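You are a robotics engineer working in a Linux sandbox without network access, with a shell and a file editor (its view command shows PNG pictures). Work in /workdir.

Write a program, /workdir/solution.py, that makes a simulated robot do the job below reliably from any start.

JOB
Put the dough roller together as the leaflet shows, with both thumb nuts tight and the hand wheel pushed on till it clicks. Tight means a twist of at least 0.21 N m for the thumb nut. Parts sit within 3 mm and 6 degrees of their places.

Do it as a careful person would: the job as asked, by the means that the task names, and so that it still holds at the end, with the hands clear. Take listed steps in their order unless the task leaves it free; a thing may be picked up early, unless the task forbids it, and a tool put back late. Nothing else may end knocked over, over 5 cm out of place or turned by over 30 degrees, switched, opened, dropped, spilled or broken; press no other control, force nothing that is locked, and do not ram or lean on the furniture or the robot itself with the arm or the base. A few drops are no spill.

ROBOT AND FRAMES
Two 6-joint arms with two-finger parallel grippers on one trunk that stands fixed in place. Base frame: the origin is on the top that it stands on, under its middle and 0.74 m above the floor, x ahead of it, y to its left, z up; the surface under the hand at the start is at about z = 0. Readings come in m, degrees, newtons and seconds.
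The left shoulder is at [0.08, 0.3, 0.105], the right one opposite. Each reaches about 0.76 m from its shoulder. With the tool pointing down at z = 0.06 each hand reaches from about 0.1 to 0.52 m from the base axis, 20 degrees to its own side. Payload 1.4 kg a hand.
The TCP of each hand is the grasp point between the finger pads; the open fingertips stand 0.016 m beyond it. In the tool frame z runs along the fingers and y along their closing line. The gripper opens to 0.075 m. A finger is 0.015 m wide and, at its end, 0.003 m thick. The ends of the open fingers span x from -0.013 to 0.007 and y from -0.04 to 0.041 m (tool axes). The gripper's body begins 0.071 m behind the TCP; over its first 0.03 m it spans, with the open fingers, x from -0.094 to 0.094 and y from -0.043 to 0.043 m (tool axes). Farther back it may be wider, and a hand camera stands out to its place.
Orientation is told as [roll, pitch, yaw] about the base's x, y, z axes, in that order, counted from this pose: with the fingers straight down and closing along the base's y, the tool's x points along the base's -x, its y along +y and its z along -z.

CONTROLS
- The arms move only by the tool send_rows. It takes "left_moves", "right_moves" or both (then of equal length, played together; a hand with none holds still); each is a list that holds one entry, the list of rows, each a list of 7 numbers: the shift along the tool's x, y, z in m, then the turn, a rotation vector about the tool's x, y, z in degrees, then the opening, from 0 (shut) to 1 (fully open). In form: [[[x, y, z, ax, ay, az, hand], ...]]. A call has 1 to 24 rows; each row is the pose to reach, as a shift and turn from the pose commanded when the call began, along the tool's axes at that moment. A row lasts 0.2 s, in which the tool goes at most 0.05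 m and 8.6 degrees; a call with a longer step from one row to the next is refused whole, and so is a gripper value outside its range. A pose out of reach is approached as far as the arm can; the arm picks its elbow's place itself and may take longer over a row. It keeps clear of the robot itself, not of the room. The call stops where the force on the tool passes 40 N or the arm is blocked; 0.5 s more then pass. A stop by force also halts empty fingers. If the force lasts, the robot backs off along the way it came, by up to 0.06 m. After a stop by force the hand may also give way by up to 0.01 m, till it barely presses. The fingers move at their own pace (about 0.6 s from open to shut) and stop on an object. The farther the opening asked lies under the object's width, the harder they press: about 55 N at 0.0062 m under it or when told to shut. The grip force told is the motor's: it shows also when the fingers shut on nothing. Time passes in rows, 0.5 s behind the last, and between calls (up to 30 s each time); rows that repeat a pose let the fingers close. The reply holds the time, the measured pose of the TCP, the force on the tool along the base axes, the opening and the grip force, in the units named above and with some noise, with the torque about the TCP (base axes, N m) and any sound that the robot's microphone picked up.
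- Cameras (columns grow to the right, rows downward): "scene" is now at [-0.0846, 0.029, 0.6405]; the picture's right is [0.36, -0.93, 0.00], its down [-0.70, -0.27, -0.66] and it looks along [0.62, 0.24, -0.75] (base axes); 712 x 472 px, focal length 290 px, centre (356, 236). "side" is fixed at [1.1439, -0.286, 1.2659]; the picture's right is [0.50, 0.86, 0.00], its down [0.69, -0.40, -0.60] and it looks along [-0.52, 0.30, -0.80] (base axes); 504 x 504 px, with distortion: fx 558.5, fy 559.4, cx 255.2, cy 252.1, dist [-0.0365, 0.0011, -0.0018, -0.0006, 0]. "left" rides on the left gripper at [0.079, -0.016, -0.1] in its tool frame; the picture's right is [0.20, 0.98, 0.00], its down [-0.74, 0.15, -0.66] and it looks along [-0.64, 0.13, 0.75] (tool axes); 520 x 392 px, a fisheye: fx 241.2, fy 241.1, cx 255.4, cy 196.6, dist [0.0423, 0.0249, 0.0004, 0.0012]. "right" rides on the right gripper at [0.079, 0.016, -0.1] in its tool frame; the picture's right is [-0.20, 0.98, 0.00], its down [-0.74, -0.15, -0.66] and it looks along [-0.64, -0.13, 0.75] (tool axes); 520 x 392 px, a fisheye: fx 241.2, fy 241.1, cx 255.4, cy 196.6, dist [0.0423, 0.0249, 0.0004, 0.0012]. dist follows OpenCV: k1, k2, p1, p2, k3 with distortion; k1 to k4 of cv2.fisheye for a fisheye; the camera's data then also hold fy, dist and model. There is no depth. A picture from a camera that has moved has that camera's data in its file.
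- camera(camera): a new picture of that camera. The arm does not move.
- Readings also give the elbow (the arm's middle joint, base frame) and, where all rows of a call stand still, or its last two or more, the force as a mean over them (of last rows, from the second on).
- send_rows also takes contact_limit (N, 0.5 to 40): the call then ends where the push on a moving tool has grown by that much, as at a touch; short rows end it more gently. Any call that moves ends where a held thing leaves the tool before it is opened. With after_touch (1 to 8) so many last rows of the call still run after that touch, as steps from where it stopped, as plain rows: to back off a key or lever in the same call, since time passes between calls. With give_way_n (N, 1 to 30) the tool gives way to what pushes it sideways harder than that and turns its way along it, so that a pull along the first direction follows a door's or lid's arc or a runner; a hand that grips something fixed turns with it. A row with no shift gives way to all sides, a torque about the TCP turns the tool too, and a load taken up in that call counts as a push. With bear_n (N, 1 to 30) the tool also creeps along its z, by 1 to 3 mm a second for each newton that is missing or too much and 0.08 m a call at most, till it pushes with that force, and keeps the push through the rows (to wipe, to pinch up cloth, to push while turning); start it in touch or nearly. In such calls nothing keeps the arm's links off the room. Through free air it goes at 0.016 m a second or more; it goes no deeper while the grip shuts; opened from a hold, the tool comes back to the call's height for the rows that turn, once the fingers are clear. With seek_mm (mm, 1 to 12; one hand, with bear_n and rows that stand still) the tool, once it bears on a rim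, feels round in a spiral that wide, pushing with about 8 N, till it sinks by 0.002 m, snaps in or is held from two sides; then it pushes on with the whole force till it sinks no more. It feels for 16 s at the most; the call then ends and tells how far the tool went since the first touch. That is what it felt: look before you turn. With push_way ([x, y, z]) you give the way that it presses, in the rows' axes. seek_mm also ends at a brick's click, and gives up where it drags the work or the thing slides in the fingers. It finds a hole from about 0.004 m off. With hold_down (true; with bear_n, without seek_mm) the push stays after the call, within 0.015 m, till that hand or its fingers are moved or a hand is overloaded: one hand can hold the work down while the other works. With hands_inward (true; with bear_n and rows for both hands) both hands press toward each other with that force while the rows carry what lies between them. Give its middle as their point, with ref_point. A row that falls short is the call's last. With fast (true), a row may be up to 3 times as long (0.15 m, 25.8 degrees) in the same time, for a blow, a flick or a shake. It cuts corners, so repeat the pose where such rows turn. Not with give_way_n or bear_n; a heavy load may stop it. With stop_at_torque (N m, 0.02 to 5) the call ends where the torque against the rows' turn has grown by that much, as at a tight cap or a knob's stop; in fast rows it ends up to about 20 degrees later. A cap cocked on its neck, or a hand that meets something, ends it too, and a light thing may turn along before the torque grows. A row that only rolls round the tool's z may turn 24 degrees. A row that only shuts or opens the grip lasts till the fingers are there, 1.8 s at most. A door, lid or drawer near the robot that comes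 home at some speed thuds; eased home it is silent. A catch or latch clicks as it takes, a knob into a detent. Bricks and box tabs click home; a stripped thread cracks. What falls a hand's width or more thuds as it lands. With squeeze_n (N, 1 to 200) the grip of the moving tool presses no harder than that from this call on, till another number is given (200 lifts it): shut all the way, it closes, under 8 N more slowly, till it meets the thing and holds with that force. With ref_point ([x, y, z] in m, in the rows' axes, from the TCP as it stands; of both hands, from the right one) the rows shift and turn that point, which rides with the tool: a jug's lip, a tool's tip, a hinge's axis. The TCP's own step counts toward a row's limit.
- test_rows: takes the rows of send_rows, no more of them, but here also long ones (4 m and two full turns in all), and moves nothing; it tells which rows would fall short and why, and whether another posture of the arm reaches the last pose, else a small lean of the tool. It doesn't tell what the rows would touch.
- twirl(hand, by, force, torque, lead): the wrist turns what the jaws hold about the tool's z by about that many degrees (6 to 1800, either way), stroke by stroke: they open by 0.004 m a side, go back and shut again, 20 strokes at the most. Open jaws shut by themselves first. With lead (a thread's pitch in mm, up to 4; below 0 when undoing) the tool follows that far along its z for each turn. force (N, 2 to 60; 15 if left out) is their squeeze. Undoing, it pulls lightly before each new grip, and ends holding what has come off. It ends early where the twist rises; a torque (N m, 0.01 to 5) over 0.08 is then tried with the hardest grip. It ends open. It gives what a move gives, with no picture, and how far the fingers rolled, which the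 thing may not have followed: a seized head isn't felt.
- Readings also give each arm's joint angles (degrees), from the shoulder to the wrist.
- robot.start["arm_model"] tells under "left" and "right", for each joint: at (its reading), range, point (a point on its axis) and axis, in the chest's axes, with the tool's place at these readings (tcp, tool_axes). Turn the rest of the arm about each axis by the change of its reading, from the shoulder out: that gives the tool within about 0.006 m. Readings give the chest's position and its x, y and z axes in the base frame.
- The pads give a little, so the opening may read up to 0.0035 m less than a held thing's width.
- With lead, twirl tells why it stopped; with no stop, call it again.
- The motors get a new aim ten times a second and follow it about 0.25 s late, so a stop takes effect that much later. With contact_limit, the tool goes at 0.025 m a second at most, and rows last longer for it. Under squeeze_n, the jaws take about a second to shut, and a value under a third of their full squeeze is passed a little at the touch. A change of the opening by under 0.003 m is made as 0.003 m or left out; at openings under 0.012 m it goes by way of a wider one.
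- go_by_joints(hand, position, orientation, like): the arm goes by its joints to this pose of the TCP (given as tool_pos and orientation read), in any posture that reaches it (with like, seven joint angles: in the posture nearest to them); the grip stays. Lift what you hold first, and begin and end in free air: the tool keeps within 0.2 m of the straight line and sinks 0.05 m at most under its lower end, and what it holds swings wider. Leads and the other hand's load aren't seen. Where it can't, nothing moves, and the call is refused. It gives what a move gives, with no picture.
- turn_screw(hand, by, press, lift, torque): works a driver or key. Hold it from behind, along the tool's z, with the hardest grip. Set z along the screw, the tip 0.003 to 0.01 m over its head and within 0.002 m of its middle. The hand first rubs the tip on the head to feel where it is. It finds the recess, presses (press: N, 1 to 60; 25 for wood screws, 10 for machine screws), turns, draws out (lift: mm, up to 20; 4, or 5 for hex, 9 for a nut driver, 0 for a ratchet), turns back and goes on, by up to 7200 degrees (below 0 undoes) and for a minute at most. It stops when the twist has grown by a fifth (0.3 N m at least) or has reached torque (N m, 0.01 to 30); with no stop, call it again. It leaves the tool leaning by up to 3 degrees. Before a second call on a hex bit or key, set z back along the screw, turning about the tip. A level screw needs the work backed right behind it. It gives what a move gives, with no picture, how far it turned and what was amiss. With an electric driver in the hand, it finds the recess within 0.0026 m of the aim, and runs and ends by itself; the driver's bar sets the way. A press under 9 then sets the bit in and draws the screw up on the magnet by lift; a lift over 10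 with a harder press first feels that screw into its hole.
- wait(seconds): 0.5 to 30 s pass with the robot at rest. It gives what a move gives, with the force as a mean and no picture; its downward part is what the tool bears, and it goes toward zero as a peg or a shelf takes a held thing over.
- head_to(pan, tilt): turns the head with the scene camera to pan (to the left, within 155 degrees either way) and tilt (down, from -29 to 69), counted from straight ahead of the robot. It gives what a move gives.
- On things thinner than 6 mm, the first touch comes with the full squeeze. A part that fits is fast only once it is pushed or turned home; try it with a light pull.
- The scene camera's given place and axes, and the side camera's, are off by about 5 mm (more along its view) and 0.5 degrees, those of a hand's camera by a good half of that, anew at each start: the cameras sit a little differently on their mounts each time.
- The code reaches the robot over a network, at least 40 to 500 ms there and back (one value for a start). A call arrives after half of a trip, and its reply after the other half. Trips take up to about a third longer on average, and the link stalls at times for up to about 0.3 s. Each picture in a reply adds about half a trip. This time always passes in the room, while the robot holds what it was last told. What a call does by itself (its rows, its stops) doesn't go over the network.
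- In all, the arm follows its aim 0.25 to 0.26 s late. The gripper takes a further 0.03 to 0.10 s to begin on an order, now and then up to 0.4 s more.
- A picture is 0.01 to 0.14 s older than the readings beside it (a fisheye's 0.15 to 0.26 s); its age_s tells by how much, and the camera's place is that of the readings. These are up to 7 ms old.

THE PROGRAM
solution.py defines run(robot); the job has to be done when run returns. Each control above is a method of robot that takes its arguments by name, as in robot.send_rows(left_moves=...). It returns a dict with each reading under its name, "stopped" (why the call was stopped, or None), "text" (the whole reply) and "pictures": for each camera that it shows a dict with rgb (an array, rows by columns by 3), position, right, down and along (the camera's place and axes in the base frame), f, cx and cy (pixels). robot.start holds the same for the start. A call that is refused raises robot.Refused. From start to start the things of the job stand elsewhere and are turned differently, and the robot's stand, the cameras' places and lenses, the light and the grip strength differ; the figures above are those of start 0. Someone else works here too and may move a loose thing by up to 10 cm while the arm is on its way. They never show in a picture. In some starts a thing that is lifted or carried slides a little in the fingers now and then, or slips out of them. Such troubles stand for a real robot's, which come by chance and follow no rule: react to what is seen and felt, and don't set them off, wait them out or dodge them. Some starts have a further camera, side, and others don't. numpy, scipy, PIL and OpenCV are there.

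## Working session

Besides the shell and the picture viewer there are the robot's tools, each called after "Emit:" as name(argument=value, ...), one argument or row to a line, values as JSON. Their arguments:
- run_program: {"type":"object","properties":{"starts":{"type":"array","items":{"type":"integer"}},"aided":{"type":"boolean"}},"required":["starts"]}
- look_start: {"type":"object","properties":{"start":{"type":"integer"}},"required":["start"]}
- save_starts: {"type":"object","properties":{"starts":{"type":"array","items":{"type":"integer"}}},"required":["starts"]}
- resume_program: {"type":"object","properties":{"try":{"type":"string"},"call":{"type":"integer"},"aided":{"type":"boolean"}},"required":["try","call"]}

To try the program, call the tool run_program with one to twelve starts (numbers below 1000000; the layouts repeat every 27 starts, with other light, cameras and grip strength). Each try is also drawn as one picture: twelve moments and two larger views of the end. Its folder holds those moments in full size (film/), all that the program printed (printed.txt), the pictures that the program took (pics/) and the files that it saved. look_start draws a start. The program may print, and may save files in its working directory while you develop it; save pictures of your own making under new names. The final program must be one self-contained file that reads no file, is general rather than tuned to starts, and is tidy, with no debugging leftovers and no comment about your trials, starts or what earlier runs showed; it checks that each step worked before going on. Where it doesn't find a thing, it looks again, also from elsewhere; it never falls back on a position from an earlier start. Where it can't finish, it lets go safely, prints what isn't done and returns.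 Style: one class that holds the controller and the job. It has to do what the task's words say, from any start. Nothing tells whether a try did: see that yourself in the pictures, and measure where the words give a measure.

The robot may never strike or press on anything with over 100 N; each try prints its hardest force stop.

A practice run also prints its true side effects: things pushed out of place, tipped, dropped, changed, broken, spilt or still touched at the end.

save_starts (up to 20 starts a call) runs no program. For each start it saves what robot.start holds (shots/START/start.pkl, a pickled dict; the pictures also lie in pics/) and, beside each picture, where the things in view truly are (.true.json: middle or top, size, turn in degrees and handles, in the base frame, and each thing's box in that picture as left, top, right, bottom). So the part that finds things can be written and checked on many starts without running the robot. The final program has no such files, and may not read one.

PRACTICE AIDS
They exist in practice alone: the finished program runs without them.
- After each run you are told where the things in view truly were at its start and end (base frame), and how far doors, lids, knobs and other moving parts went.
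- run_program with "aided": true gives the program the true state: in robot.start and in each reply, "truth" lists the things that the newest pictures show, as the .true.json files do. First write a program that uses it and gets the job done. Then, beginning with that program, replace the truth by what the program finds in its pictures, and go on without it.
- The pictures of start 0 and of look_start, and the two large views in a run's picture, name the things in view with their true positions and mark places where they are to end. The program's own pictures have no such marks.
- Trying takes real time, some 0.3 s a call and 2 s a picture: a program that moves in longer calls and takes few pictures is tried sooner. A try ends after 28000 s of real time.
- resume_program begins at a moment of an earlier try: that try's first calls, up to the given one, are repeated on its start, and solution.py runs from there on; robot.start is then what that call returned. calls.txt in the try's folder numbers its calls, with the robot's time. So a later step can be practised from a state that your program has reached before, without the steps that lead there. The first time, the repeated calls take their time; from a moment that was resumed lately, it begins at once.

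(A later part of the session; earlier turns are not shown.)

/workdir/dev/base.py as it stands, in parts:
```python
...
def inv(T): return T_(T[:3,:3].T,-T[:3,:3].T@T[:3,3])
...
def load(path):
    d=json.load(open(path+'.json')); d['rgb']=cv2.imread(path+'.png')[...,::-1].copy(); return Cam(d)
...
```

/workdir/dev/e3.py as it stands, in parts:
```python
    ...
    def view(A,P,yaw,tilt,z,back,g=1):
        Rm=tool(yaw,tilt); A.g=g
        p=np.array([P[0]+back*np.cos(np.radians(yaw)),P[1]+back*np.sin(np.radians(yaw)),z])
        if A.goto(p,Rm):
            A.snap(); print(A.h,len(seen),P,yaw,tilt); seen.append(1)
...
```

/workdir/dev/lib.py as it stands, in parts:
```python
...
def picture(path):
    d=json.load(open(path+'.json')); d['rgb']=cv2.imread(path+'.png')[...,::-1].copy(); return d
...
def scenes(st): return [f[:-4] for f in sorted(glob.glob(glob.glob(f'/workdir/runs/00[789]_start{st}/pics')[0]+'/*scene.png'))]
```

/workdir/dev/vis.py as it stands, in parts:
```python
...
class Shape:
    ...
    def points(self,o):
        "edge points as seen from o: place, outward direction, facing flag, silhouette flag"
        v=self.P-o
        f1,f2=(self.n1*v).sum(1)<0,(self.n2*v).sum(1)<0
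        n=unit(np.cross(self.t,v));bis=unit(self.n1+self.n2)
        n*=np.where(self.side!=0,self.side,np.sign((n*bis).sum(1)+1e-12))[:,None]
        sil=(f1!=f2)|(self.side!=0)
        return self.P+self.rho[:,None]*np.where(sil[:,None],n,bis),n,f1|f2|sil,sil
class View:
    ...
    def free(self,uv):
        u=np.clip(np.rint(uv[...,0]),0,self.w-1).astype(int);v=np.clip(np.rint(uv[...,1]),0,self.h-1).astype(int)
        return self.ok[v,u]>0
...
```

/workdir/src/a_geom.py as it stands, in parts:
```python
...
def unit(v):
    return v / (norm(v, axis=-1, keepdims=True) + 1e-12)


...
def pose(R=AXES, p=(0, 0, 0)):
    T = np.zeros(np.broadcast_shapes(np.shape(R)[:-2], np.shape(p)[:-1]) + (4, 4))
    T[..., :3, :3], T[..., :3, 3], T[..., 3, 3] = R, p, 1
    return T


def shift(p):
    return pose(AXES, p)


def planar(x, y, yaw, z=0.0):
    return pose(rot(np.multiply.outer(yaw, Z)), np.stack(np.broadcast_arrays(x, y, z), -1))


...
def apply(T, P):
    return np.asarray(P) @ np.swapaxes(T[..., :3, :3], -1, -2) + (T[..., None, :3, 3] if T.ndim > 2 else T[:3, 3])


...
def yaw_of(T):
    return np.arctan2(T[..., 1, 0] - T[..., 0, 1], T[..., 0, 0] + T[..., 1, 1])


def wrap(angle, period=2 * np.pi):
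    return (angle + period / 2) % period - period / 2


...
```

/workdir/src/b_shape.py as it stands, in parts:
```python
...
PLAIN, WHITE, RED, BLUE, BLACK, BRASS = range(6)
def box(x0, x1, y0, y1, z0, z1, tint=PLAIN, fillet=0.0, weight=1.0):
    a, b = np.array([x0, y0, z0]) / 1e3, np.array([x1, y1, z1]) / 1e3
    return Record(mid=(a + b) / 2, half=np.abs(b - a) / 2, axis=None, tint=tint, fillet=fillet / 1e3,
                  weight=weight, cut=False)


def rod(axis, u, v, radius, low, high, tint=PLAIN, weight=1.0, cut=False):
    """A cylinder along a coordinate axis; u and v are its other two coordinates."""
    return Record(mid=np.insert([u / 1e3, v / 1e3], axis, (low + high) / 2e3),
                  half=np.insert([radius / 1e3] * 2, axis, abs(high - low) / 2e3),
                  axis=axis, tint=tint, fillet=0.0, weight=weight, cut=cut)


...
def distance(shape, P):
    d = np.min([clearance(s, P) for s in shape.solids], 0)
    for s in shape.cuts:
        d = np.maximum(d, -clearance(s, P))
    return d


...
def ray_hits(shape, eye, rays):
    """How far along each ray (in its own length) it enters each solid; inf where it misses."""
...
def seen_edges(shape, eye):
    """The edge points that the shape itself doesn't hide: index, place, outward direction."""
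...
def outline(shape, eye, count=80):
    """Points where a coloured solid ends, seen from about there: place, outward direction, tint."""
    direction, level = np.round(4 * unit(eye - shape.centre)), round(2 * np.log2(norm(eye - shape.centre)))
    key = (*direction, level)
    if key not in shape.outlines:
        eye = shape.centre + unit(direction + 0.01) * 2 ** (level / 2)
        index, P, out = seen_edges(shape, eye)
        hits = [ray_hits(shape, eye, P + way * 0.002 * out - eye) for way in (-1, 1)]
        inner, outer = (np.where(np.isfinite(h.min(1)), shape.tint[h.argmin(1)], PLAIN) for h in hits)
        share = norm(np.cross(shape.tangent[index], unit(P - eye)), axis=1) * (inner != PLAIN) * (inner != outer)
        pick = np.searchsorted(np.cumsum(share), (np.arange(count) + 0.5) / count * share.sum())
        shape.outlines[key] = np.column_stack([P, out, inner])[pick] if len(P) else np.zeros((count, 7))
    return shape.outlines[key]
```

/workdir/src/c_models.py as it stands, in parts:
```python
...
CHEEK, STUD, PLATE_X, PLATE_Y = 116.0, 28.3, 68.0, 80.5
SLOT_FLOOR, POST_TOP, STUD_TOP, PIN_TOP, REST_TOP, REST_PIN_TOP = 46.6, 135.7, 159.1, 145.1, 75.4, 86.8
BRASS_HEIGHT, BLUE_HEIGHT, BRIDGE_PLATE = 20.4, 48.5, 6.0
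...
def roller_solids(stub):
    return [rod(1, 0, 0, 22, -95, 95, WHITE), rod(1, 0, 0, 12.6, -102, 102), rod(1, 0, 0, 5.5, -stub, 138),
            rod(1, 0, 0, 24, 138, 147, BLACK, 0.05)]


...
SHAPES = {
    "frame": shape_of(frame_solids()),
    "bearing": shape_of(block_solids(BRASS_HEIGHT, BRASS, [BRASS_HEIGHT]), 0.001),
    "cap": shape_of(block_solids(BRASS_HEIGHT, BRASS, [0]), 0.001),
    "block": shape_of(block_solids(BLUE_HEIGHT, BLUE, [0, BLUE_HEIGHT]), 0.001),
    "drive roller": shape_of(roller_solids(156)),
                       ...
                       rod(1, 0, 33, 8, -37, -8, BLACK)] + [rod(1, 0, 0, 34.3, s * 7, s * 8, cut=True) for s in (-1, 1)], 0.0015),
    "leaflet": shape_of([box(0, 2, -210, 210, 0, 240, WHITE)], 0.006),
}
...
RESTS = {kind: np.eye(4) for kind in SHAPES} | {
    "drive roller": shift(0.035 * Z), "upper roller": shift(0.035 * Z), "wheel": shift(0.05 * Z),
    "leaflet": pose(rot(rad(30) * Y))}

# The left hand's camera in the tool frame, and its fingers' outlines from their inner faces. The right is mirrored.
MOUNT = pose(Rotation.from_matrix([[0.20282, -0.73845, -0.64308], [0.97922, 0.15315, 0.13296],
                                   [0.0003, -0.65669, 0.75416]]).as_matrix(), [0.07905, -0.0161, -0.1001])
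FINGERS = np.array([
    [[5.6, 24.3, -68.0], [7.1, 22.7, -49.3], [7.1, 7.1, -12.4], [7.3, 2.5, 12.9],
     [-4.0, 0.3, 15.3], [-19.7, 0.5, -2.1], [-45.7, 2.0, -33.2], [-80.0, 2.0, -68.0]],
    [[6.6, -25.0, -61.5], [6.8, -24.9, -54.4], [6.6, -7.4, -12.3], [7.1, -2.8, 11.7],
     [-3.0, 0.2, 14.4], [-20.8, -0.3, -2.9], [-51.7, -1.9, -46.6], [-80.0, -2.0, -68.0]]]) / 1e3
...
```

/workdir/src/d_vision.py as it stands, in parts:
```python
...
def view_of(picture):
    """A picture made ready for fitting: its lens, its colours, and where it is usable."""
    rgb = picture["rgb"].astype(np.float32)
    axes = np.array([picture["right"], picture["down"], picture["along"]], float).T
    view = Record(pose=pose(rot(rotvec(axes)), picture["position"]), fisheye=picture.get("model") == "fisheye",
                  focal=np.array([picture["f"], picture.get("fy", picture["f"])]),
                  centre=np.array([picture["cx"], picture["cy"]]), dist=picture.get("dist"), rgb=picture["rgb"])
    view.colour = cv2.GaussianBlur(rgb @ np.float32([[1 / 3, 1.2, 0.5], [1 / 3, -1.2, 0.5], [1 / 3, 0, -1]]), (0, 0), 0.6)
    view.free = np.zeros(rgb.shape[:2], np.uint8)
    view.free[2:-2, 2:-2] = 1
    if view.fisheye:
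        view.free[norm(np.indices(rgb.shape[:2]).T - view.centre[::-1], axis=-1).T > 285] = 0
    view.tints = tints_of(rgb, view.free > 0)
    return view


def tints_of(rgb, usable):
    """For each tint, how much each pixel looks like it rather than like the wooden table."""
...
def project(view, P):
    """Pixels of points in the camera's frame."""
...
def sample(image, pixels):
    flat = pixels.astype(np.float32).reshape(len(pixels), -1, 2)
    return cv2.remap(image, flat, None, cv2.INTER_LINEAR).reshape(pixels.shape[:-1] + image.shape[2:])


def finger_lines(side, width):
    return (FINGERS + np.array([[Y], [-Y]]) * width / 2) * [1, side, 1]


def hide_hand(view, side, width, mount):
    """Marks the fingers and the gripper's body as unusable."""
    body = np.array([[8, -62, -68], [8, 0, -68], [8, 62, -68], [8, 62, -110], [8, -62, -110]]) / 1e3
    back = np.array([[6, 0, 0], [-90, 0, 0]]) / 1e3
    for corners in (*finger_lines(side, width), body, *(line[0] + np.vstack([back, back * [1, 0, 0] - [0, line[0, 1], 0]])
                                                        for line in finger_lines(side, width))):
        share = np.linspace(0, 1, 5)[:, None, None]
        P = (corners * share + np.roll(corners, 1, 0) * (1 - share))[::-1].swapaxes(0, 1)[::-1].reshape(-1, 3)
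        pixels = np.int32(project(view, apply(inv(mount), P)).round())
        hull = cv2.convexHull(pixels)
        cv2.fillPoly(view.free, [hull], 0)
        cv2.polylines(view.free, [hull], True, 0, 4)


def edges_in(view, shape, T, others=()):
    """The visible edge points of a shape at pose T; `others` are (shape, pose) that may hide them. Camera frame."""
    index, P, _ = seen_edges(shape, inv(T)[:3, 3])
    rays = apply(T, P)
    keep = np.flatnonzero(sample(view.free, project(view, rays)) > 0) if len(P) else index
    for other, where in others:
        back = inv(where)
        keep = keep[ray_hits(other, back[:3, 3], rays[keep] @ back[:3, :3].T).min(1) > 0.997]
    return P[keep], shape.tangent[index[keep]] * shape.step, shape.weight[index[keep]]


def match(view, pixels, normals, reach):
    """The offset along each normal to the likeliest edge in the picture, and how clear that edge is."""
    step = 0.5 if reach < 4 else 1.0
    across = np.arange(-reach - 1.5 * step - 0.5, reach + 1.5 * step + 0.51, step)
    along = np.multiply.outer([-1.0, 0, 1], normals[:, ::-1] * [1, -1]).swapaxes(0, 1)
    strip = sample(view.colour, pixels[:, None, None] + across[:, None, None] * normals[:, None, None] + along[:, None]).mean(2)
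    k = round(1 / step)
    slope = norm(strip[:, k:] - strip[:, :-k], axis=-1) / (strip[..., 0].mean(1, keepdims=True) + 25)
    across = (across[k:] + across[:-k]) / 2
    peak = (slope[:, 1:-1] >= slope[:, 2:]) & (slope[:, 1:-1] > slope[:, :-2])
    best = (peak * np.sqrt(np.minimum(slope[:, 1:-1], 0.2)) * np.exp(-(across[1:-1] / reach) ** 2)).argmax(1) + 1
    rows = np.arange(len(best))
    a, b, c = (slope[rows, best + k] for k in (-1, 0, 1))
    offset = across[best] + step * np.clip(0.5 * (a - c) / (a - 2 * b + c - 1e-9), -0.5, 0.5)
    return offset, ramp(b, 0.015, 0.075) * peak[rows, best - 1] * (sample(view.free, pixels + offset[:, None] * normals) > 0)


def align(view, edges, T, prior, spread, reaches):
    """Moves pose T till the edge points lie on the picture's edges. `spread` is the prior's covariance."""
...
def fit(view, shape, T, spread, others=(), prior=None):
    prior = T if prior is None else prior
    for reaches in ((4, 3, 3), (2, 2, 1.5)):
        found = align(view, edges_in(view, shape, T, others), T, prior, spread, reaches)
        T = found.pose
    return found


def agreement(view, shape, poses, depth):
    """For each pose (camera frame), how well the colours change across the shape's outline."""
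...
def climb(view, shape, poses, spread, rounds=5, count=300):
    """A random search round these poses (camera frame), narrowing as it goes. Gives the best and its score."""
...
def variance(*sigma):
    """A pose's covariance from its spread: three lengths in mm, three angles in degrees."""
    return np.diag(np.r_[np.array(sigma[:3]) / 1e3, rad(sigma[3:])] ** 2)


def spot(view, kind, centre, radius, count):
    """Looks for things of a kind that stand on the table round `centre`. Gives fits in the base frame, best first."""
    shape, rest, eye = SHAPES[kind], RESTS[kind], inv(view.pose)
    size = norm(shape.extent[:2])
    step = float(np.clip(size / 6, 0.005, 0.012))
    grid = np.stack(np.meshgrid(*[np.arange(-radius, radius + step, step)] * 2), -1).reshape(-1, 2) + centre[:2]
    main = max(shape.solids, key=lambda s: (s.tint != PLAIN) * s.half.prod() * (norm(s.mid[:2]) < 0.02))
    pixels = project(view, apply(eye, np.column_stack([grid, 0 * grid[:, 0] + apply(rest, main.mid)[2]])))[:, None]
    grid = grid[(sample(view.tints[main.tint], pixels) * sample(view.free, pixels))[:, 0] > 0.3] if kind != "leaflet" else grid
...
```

View /workdir/tmp/a.png

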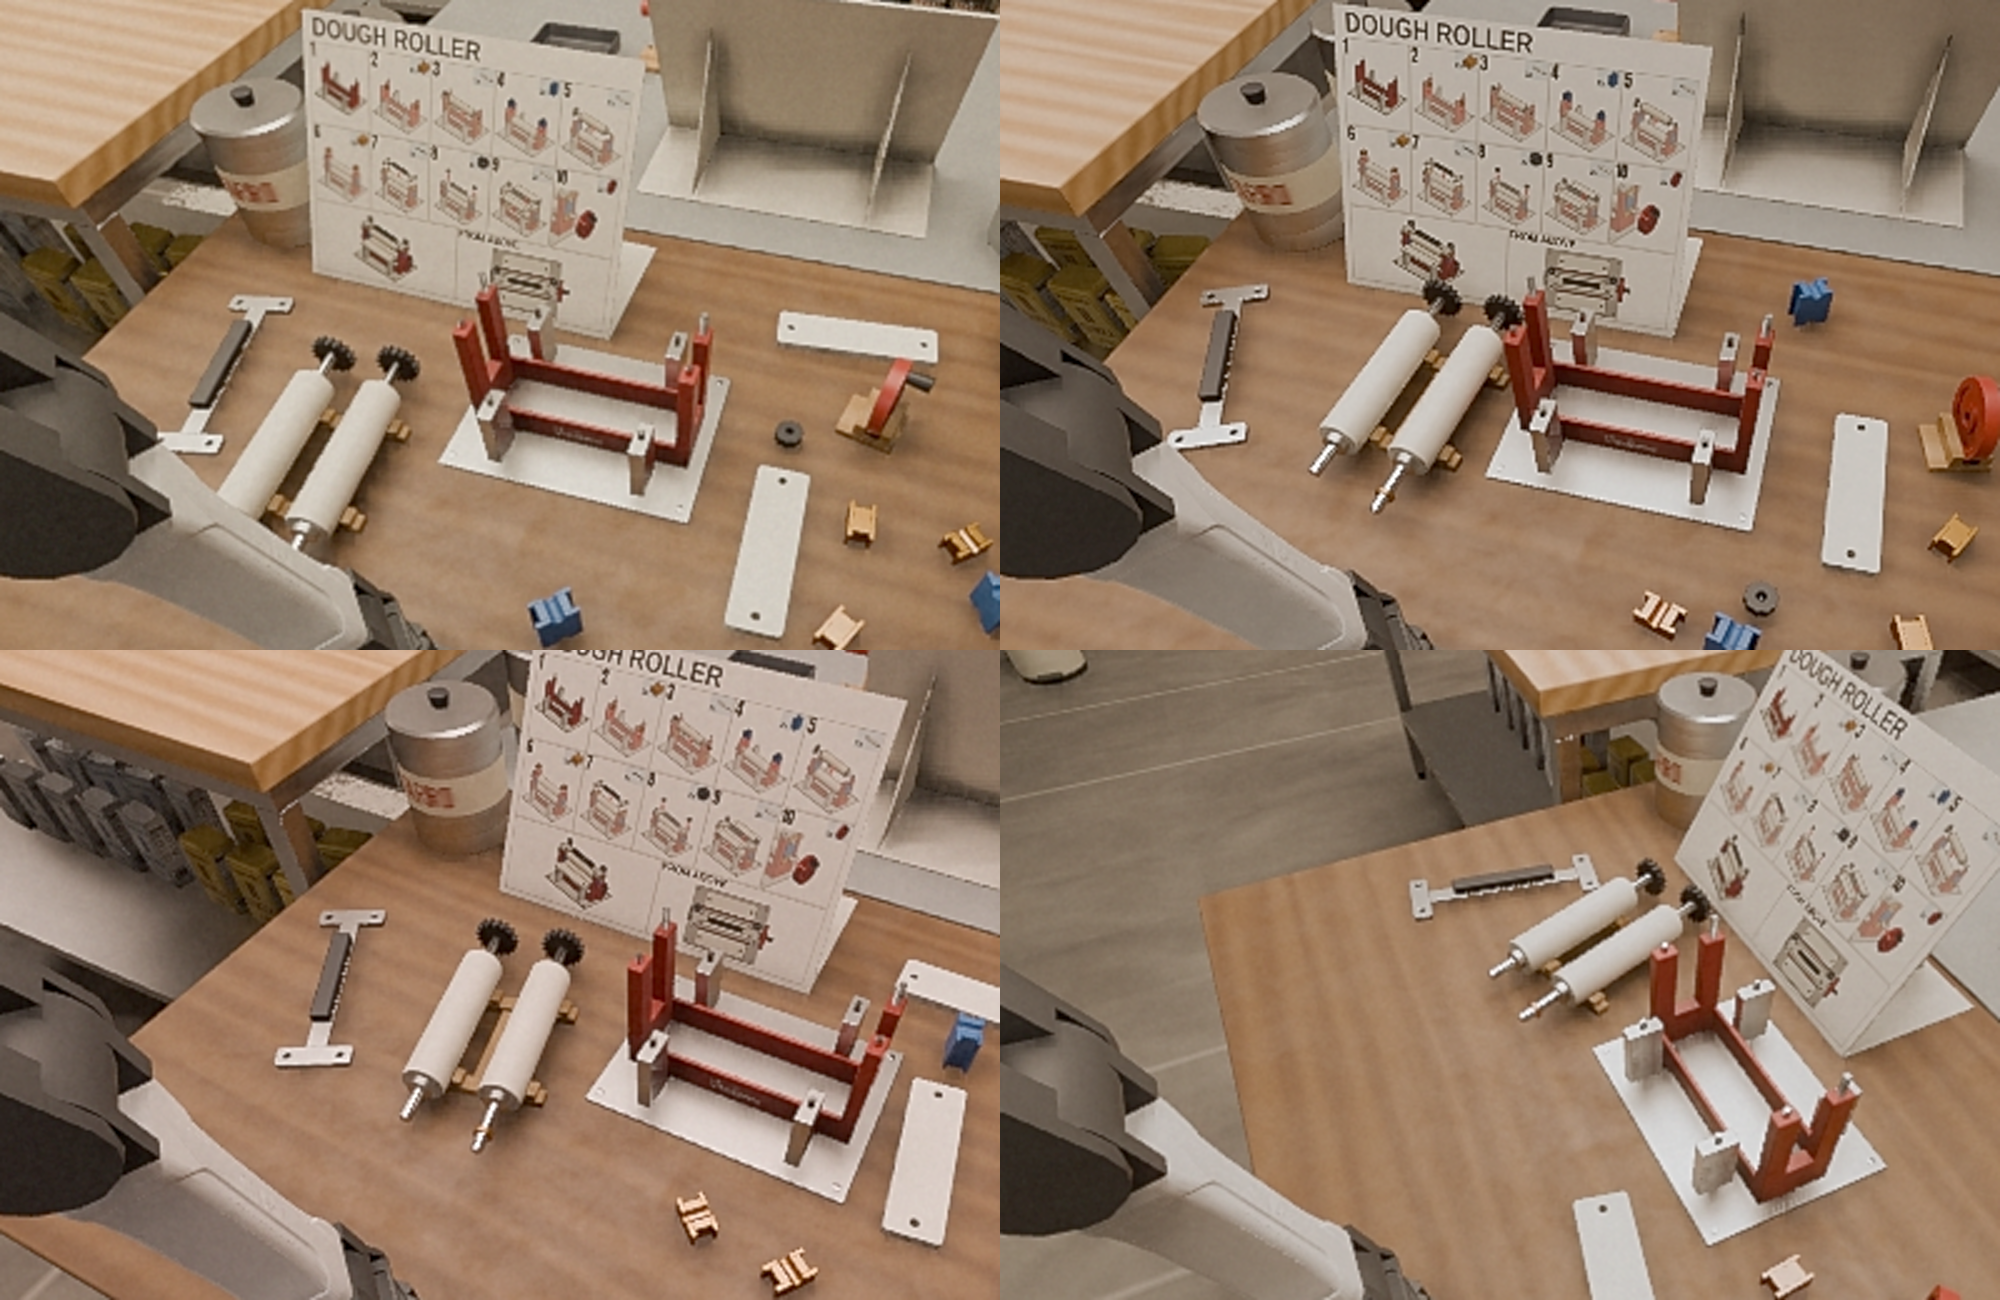

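```bash
cd /workdir; cat > tmp/u5.py <<'E'
exec(open('dev/lib.py').read())
from scipy.optimize import least_squares
F=pickle.load(open('tmp/frames.pkl','rb'))
C={0:[(312,272),(612,338),(303,10),(645,62)],3:[(348,283),(678,335),(334,3),(712,47)],7:[(500,240),(810,343),None,(907,48)],19:[(675,208),(847,407),None,None]}
vs={s:view_of(picture(scenes(s)[-3])) for s in C}
def res(x):
    r=[]
    for k,(s,c) in enumerate(C.items()):
        T=inv(vs[s].pose)@planar(*x[3+3*k:6+3*k])@pose(rot(x[2]*Y))
        for p,u in zip(([0,x[0],0],[0,-x[0],0],[0,x[0],x[1]],[0,-x[0],x[1]]),c):
            if u: r+=list(project(vs[s],apply(T,np.array(p)))-((np.array(u)+.5)/2.5-.5+[100,40]))
    return r
o=least_squares(res,[.2,.24,.5]+[.55,.35,0]*4);print(o.x[:3],np.abs(o.fun).max())
for k,s in enumerate(C): T=inv(F[s])@planar(*o.x[3+3*k:6+3*k]);print(T[:2,3],np.degrees(yaw_of(T)))
def on(s,u,z):
    v=vs[s];d=v.pose[:3,:3]@np.r_[((np.array(u)+.5)/2.5-.5+[100,40]-v.centre)/v.focal,1];o=v.pose[:3,3];return o+d*(z-o[2])/d[2]
print('foot',on(0,(657,248),0),on(0,(612,338),0))
print('tin',on(0,(250,110),.17),on(0,(190,112),.17),on(0,(270,245),0))
v=vs[7]
for kind in('drive roller','upper roller'):
    R=spot(v,kind,np.array([.3,.5]),.2,3);print([(f.pose[:3,3],np.degrees(yaw_of(f.pose)).round(1),round(f.quality,2),round(f.colour,2),round(f.support)) for f in R])
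T=spot(v,'drive roller',np.array([.3,.5]),.2,3)[0].pose
print('cradle',[apply(inv(T),on(7,u,.015)) for u in((578,358),(548,440),(455,428),(490,350))])
E
python3 tmp/u5.py
```

```text
[0.2126 0.3027 0.5287] 1.2083152657648384
[0.1381 0.2318] -1.3281899107989636
[0.143  0.2049] 1.1633586333484411
[0.1513 0.1973] 0.9191298577232982
[0.1543 0.2177] 0.6541429053084709
foot [0.7223 0.297  0.    ] [0.5334 0.2906 0.    ]
tin [0.5887 0.7854 0.17  ] [0.5595 0.8517 0.17  ] [0.5437 0.8076 0.    ]
[(array([0.3891, 0.4134, 0.031 ]), np.float64(97.2), np.float64(0.83), np.float64(0.69), 100), (array([0.3994, 0.3336, 0.03  ]), np.float64(-82.6), np.float64(0.76), np.float64(0.67), 102), (array([0.1457, 0.5554, 0.0367]), np.float64(-19.7), np.float64(0.35), np.float64(0.61), 54)]
[(array([0.3856, 0.4102, 0.0359]), np.float64(-82.8), np.float64(0.81), np.float64(0.69), 101), (array([0.3938, 0.3296, 0.038 ]), np.float64(97.2), np.float64(0.77), np.float64(0.66), 90), (array([0.146 , 0.5553, 0.0363]), np.float64(-19.4), np.float64(0.32), np.float64(0.62), 46)]
cradle [array([-0.12  , -0.0594, -0.0161]), array([-0.1213,  0.0612, -0.016 ]), array([-0.0218,  0.0674, -0.016 ]), array([-0.0195, -0.0495, -0.0161])]
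```

```bash
cd /workdir; python3 - <<'E'
s=open('src/c_models.py').read()
s=s.replace('box(0, 2, -210, 210, 0, 240, WHITE)','box(0, 3, -212, 212, 0, 303, WHITE)')
s=s.replace("rod(1, 0, 0, 24, 138, 147, BLACK, 0.05)]","rod(1, 0, 0, 24, 138, 147, BLACK, 0.05)]")
open('src/c_models.py','w').write(s)
s=open('src/b_shape.py').read()
s=s.replace('''        pick = np.searchsorted(np.cumsum(share)''','''        share = share / np.sqrt(np.bincount(inner, share)[inner] + 1e-9)
        pick = np.searchsorted(np.cumsum(share)''')
open('src/b_shape.py','w').write(s)
s=open('src/d_vision.py').read()
a=s.index("def finger_lines");b=s.index("def edges_in")
s=s[:a]+'''def finger_lines(side, width):
    return (FINGERS + np.array([[Y], [-Y]]) * width / 2) * [1, side, 1]


def hide(view, P, border=2):
    """Marks the picture as unusable within the hull of these points (camera frame)."""
    hull = cv2.convexHull(np.int32(np.clip(project(view, P), -5000, 5000).round()))
    cv2.fillPoly(view.free, [hull], 0)
    cv2.polylines(view.free, [hull], True, 0, 2 * border)


def hide_hand(view, side, width, mount):
    share = np.linspace(0, 1, 5)[:, None, None]
    body = np.array([[8, -62, -68], [8, 0, -68], [8, 62, -68], [8, 62, -110], [8, -62, -110]]) / 1e3
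    roots = [line[0] + np.array([[6, 0, 0], [-90, 0, 0], [6, -line[0, 1] * 1e3, 0], [-90, -line[0, 1] * 1e3, 0]]) / 1e3
             for line in finger_lines(side, width)]
    for corners in (*finger_lines(side, width), body, *roots):
        hide(view, apply(inv(mount), (corners * share + np.roll(corners, 1, 0) * (1 - share)).reshape(-1, 3)))


def hide_balls(view, balls):
    """Marks the picture as unusable behind these balls (base frame)."""
    P = apply(inv(view.pose), balls[:, :3])
    for pixel, depth, radius in zip(project(view, P), P[:, 2], balls[:, 3]):
        if depth > 0.1 and norm(pixel) < 3000:
            cv2.circle(view.free, tuple(map(int, pixel)), int(1.15 * view.focal[0] * radius / depth + 4), 0, -1)


def past_fingers(P, eye, width):
    """Which points (tool frame) the hand's camera sees beside or before the fingers."""
    seen = P[:, 2] > -0.06
    for axis, level in ((0, 0.007), (1, width / 2), (1, -width / 2)):
        share = (level - eye[axis]) / (P[:, axis] - eye[axis] + 1e-12)
        x, y, z = (eye + share[:, None] * (P - eye)).T * 1e3
        thick = np.interp(-z, [-15, 12, 50], [3, 8, 24])
        inside = (z < 16) & (x < 7.5) & (x > np.interp(-z, [-16, 2, 33, 68], [-6, -22, -48, -82]))
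        inside &= (np.abs(y) > 500 * width - 0.8) & (np.abs(y) < 500 * width + thick + 1)
        seen &= ~(inside & (share > 0) & (share < 1.004))
    return seen


def finger_edges(side, width):
    """Points on the fingers' outlines: place, tangent and weight, as edges_in gives them."""
    P, tangent = [], []
    for line, (k, count) in product(finger_lines(side, width), ((0, 5), (1, 20), (2, 10), (4, 14), (5, 10))):
        P.append(line[k] + np.linspace(0.1, 0.9, count)[:, None] * (line[k + 1] - line[k]))
        tangent.append(np.tile(0.002 * unit(line[k + 1] - line[k]), (count, 1)))
    return np.vstack(P), np.vstack(tangent), np.ones(sum(map(len, P)))


def find_mount(view, side, width):
    """Where the hand's camera sits in the tool frame, from the fingers that it sees."""
    nominal = inv(np.diag([1, side, 1, 1]) @ MOUNT @ np.diag([side, 1, 1, 1]))
    edges = P, tangent, _ = finger_edges(side, width)
    pixels = project(view, apply(nominal, P))
    normals = unit(project(view, apply(nominal, P + 0.01 * tangent)) - pixels)[:, ::-1] * [1, -1]
    middles = pixels.reshape(2, -1, 2).mean(1).repeat(len(P) // 2, 0)
    normals *= np.sign(((pixels - middles) * normals).sum(1))[:, None]
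    shifts = np.array(list(product(np.arange(-0.012, 0.0121, 0.0015), repeat=3)))
    pixels = project(view, apply(nominal, P + shifts[:, None]))
    light = np.log(cv2.GaussianBlur(view.colour[..., 0], (0, 0), 1.0) + 15)
    contrast = np.clip(sample(light, pixels + 2 * normals) - sample(light, pixels - 2 * normals), -0.3, 0.3).mean(1)
    found = align(view, edges, nominal @ shift(shifts[contrast.argmax()]), nominal, variance(3, 3, 3, 0.2, 0.2, 0.2), (3, 2, 2, 1.5))
    return inv(found.pose), found.quality


'''+s[b:]
a=s.index("def edges_in");b=s.index("def match")
s=s[:a]+'''def edges_in(view, shape, T, others=()):
    """The visible edge points of a shape at pose T; `others` are (shape, pose) that may hide them. Camera frame."""
    index, P, _ = seen_edges(shape, inv(T)[:3, 3])
    rays = apply(T, P)
    keep = np.flatnonzero((sample(view.free, project(view, rays)) > 0) & view.sees(rays)) if len(P) else index
    for other, where in others:
        back = inv(where)
        keep = keep[ray_hits(other, back[:3, 3], rays[keep] @ back[:3, :3].T).min(1) > 0.997]
    return P[keep], shape.tangent[index[keep]] * shape.step, shape.weight[index[keep]]


'''+s[b:]
s=s.replace('''dist=picture.get("dist"), rgb=picture["rgb"])''','''dist=picture.get("dist"), rgb=picture["rgb"],
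                  sees=lambda P: P[:, 2] > 0.02)''')
s=s.replace('''    view.tints = tints_of(rgb, view.free > 0)
''','''    view.whole = view.free.copy()
    view.tints = tints_of(rgb, view.free > 0)
''')
a=s.index("def spot")
s=s[:a]+'''def spot(view, kind, centre, radius, count, allowed=None):
    """Looks for things of a kind that stand on the table round `centre`. Gives fits in the base frame, best first."""
    shape, rest, eye = SHAPES[kind], RESTS[kind], inv(view.pose)
    size = norm(shape.extent[:2])
    step = float(np.clip(size / 6, 0.005, 0.012))
    grid = np.array(list(product(np.arange(-radius, radius + step, step), repeat=2))) + centre[:2]
    main = max(shape.solids, key=lambda s: (s.tint != PLAIN) * s.half.prod() * (norm(s.mid[:2]) < 0.02))
    grid = np.column_stack([grid, 0 * grid[:, 0] + apply(rest, main.mid)[2]])
    pixels = project(view, apply(eye, grid)).reshape(round(len(grid) ** 0.5), -1, 2)
    likely = np.where(sample(view.free, pixels) > 0, sample(view.tints[main.tint], pixels), size > 0.15).ravel() > 0.3
    grid = grid[likely | (kind in ("leaflet", "frame"))]
    grid = grid[allowed(grid)] if allowed and len(grid) else grid
    if not len(grid):
        return []
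    period = PERIODS.get(kind, 2 * np.pi)
    yaws = np.arange(-period / 2, period / 2, min(1.6 * step / size, 0.5))
    pick = np.random.default_rng(0).permutation(len(grid) * len(yaws))[:30000]
    spots = np.column_stack([grid[pick // len(yaws), :2], yaws[pick % len(yaws)]])
    poses = eye @ planar(*spots.T) @ rest
    score = np.concatenate([agreement(view, shape, poses[k:k + 3000], min(0.8 * step, 0.008)) for k in range(0, len(poses), 3000)])
    turn = np.degrees(yaws[1] - yaws[0]) if len(yaws) > 1 else 0.1
    level = np.kron(np.eye(2), rest[:3, :3].T)
    found = []
    while len(found) < count and score.max() > 0.15:
        close = norm(spots[:, :2] - spots[score.argmax(), :2], axis=1) < max(0.03, 0.35 * size)
        tries, left = [], np.where(close, score, -1)
        while len(tries) < 3 and left.max() > 0.65 * score.max():
            best = left.argmax()
            T, colour = climb(view, shape, poses[best:best + 1], level @ variance(*[step * 1e3] * 2, 1.5, 0, 0, turn) @ level.T, 4, 150)
            tries.append(fit(view, shape, T, level @ variance(5, 5, 2, 0.5, 0.5, 8) @ level.T))
            tries[-1].colour = colour
            left[np.abs(wrap(spots[:, 2] - spots[best, 2], period)) < 0.6] = -1
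        found.append(max(tries, key=lambda f: f.quality + 2 * f.colour))
        found[-1].pose = view.pose @ found[-1].pose
        score[close] = -1
    return sorted(found, key=lambda f: -f.quality - f.colour)


'''
open('src/d_vision.py','w').write(s)
s=open('src/c_models.py').read()
s=s.replace('''# The left hand's camera''','''# The turn about the upright after which a thing looks the same, or within which it is sought.
PERIODS = {"nut": 0.1, "bearing": np.pi, "cap": np.pi, "block": np.pi, "plate": np.pi, "bridge": np.pi,
           "frame": np.pi, "leaflet": np.pi}

# The left hand's camera''')
open('src/c_models.py','w').write(s)
E
cat > src/e_hand.py <<'E'
# ---------------------------------------------------------------- the hand's bulk, and ways to hold things

def hand_balls(side, width):
    """Rows of place (tool frame) and radius that fill the hand."""
    rows = [(x, y, -85.5, 14.5) for x, y in product(np.linspace(-80, -7, 6), np.linspace(-29, 29, 5))]
    for t in np.linspace(0, 1, 9):
        rows += [(-89 + 91 * t, y, -76, 5) for y in (-38, 38)] + [(x, -38 + 76 * t, -76, 5) for x in (-89, 2)]
    rows += [(-44, 0, z, 30) for z in (-120, -145)] + [(89, -18 * side, -112, 20)] + [(x, 0, -135, 14) for x in (0, 30, 60)]
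    for z, r in ((13.5, 2), (9, 2), (4.5, 2.2), (0, 2.4), (-6, 3), (-13, 3.8), (-22, 5.5), (-33, 7.5), (-46, 10), (-60, 11)):
        far = np.interp(-z, [-15.3, 2, 33, 68], [-4, -20, -46, -80])
        rows += [(x, s * (500 * width + r), z, r) for x in np.linspace(7 - r, far + r, 5) for s in (-1, 1)]
    return np.array(rows) / 1e3


def link_balls(points):
    """Balls along the arm's links, from the points on its joints' axes."""
    balls = []
    for first, radius, count in ((1, 0.045, 7), (2, 0.04, 8), (3, 0.04, 3)):
        share = np.linspace(0, 1, count)[:, None]
        P = points[..., first, None, :] * (1 - share) + points[..., first + 1, None, :] * share
        balls.append(np.concatenate([P, 0 * P[..., :1] + radius], -1))
    return np.concatenate(balls, -2)


def room_for(P, radius, obstacles, enough=0.03):
    """The least distance of each set of balls from the obstacles, which are (shape, pose)."""
    radius = np.broadcast_to(radius, P.shape[:-1])
    room = np.full(P.shape[:-1], enough)
    low, high = P.reshape(-1, 3).min(0), P.reshape(-1, 3).max(0)
    for shape, T in obstacles:
        middle = apply(T, shape.centre)
        if norm(middle - np.clip(middle, low, high)) < norm(shape.extent) + radius.max() + enough:
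            local = (P - middle) @ T[:3, :3]
            near = (np.abs(local) - shape.extent).max(-1) < radius + enough
            room[near] = np.minimum(room[near], distance(shape, local[near] + shape.centre) - radius[near])
    return room.min(-1)


TIP = np.array([0.001, 0, 0.012])


def holds(points, headings, leans, best_lean, tilts=(0,)):
    """Tool poses in a part's frame with the fingertips at these points (mm), and how awkward each is."""
    rows = np.array([(*p, h, lean, t) for p, h, lean, t in product(points, headings, leans, tilts)])
    R = Rotation.from_euler("ZXY", rows[:, [3, 5, 4]] * [1, 1, -1], degrees=True).as_matrix() @ DOWN
    return pose(R, rows[:, :3] / 1e3 - R @ TIP), ((rows[:, 4] - best_lean) / 50) ** 2 + (rows[:, 5] / 40) ** 2


def turned(axis, degrees):
    return pose(rot(np.outer(rad(degrees), axis)))


def handling(grasps, width, entry, turns, fall=0.0, way=Z, mass=0.0, turn_cost=0.0):
    """How a kind of part is held (`width`) and where it begins to engage (`entry`, along `way` from its seat).

    `turns` are the ways round in which it may go in, and `fall` is how far it may slide home by itself."""
    return Record(grasps=grasps[0], cost=grasps[1], width=width / 1e3, entry=entry / 1e3, turns=turns, fall=fall / 1e3,
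                  way=way, mass=mass, turn_cost=turn_cost + np.zeros(len(turns)))


LEANS, HALF_TURN = range(-40, 56, 5), turned(Z, [0, 180])
LOWER_AXIS = SLOT_FLOOR + BRASS_HEIGHT
UPPER_AXIS = LOWER_AXIS + BLUE_HEIGHT
ROLLER = handling(holds([(0, 5, -11)], (-90, 90), LEANS, -15, range(-30, 31, 10)), 44, 13, turned(Y, range(-50, 51, 10)))
HANDLING = {
    "bearing": handling(holds([(0, 0, 11)], (0, 180), LEANS, 10), 26, POST_TOP - SLOT_FLOOR, HALF_TURN, 45),
    "block": handling(holds([(0, 0, 30)], (0, 180), LEANS, 10), 26, POST_TOP - LOWER_AXIS, HALF_TURN, 20),
    "cap": handling(holds([(0, 0, 16)], (0, 180), LEANS, 10), 26, POST_TOP - UPPER_AXIS, HALF_TURN, 15),
    "drive roller": ROLLER, "upper roller": ROLLER,
    "bridge": handling(holds([(0, 0, 11)], (-90, 90), LEANS, -15), 22, STUD_TOP - POST_TOP,
                       (turned(Y, [0, -4, -8, -12])[:, None] @ HALF_TURN).reshape(-1, 4, 4), 8,
                       turn_cost=np.repeat([0, 0.6, 1.2, 2.0], 2)),
    "nut": handling(holds([(0, 0, 7.5)], range(0, 360, 20), range(0, 56, 5), 20), 29, STUD_TOP - POST_TOP - BRIDGE_PLATE,
                    turned(Z, range(0, 360, 20))),
    "plate": handling(holds([(0, 0, 7)], (-90, 90), LEANS, -15), 55.6, REST_PIN_TOP - REST_TOP, HALF_TURN, 5),
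    "wheel": handling(holds([(-29, 0, 5)], (0,), range(10, 61, 5), 25), 16, 20, turned(Y, range(-30, 31, 10)), way=-Y),
}

# The leaflet's steps: a kind of part, and its seats in the frame.
STEPS = [(kind, [shift(np.array(seat) / 1e3) for seat in seats]) for kind, seats in (
    ("bearing", [(0, s * CHEEK, SLOT_FLOOR) for s in (1, -1)]),
    ("drive roller", [(0, 0, LOWER_AXIS)]),
    ("block", [(0, s * CHEEK, LOWER_AXIS) for s in (1, -1)]),
    ("upper roller", [(0, 0, UPPER_AXIS)]),
    ("cap", [(0, s * CHEEK, UPPER_AXIS) for s in (1, -1)]),
    ("bridge", [(0, 0, POST_TOP)]),
    ("nut", [(STUD, s * CHEEK, POST_TOP + BRIDGE_PLATE) for s in (1, -1)]),
    ("plate", [(s * PLATE_X, 0, REST_TOP) for s in (1, -1)]),
    ("wheel", [(0, -145, LOWER_AXIS)]))]


E
cat > tmp/u6.py <<'E'
exec(open('dev/lib.py').read())
r=[]
for s in range(40):
    d=pickle.load(open(f'shots/{s}/start.pkl','rb'))
    for h,side in (('left',1),('right',-1)):
        v=view_of(d['pictures'][h]);t=time.time();M,q=find_mount(v,side,d[h+'_width'])
        g=gap(np.diag([1,side,1,1]) @ MOUNT @ np.diag([side,1,1,1]),M);r.append([*g[:3]*1e3,*np.degrees(g[3:]),q,time.time()-t])
r=np.array(r);print(r.mean(0),r.std(0),np.sort(r[:,6])[:8],r[:2],sep='\n');print((pickle.load(open('tmp/fing.pkl','rb'))[1][:,:3]*1e3+r[:,:3]).std(0))
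E
python3 tmp/u6.py
```

```text
[ 0.0235  0.2331 -0.4278 -0.0396 -0.024   0.0116  0.9717  0.069 ]
[2.586  1.8783 2.6328 0.1173 0.0482 0.0522 0.0326 0.0089]
[0.8164 0.8413 0.9007 0.9117 0.9153 0.9237 0.9237 0.9403]
[[-1.6791  1.2263  2.0517 -0.0936  0.0387  0.0598  1.      0.0984]
 [-0.0327 -3.7245 -0.7968  0.0118 -0.0831 -0.0082  1.      0.0751]]
[0.1512 0.1876 0.2718]
```

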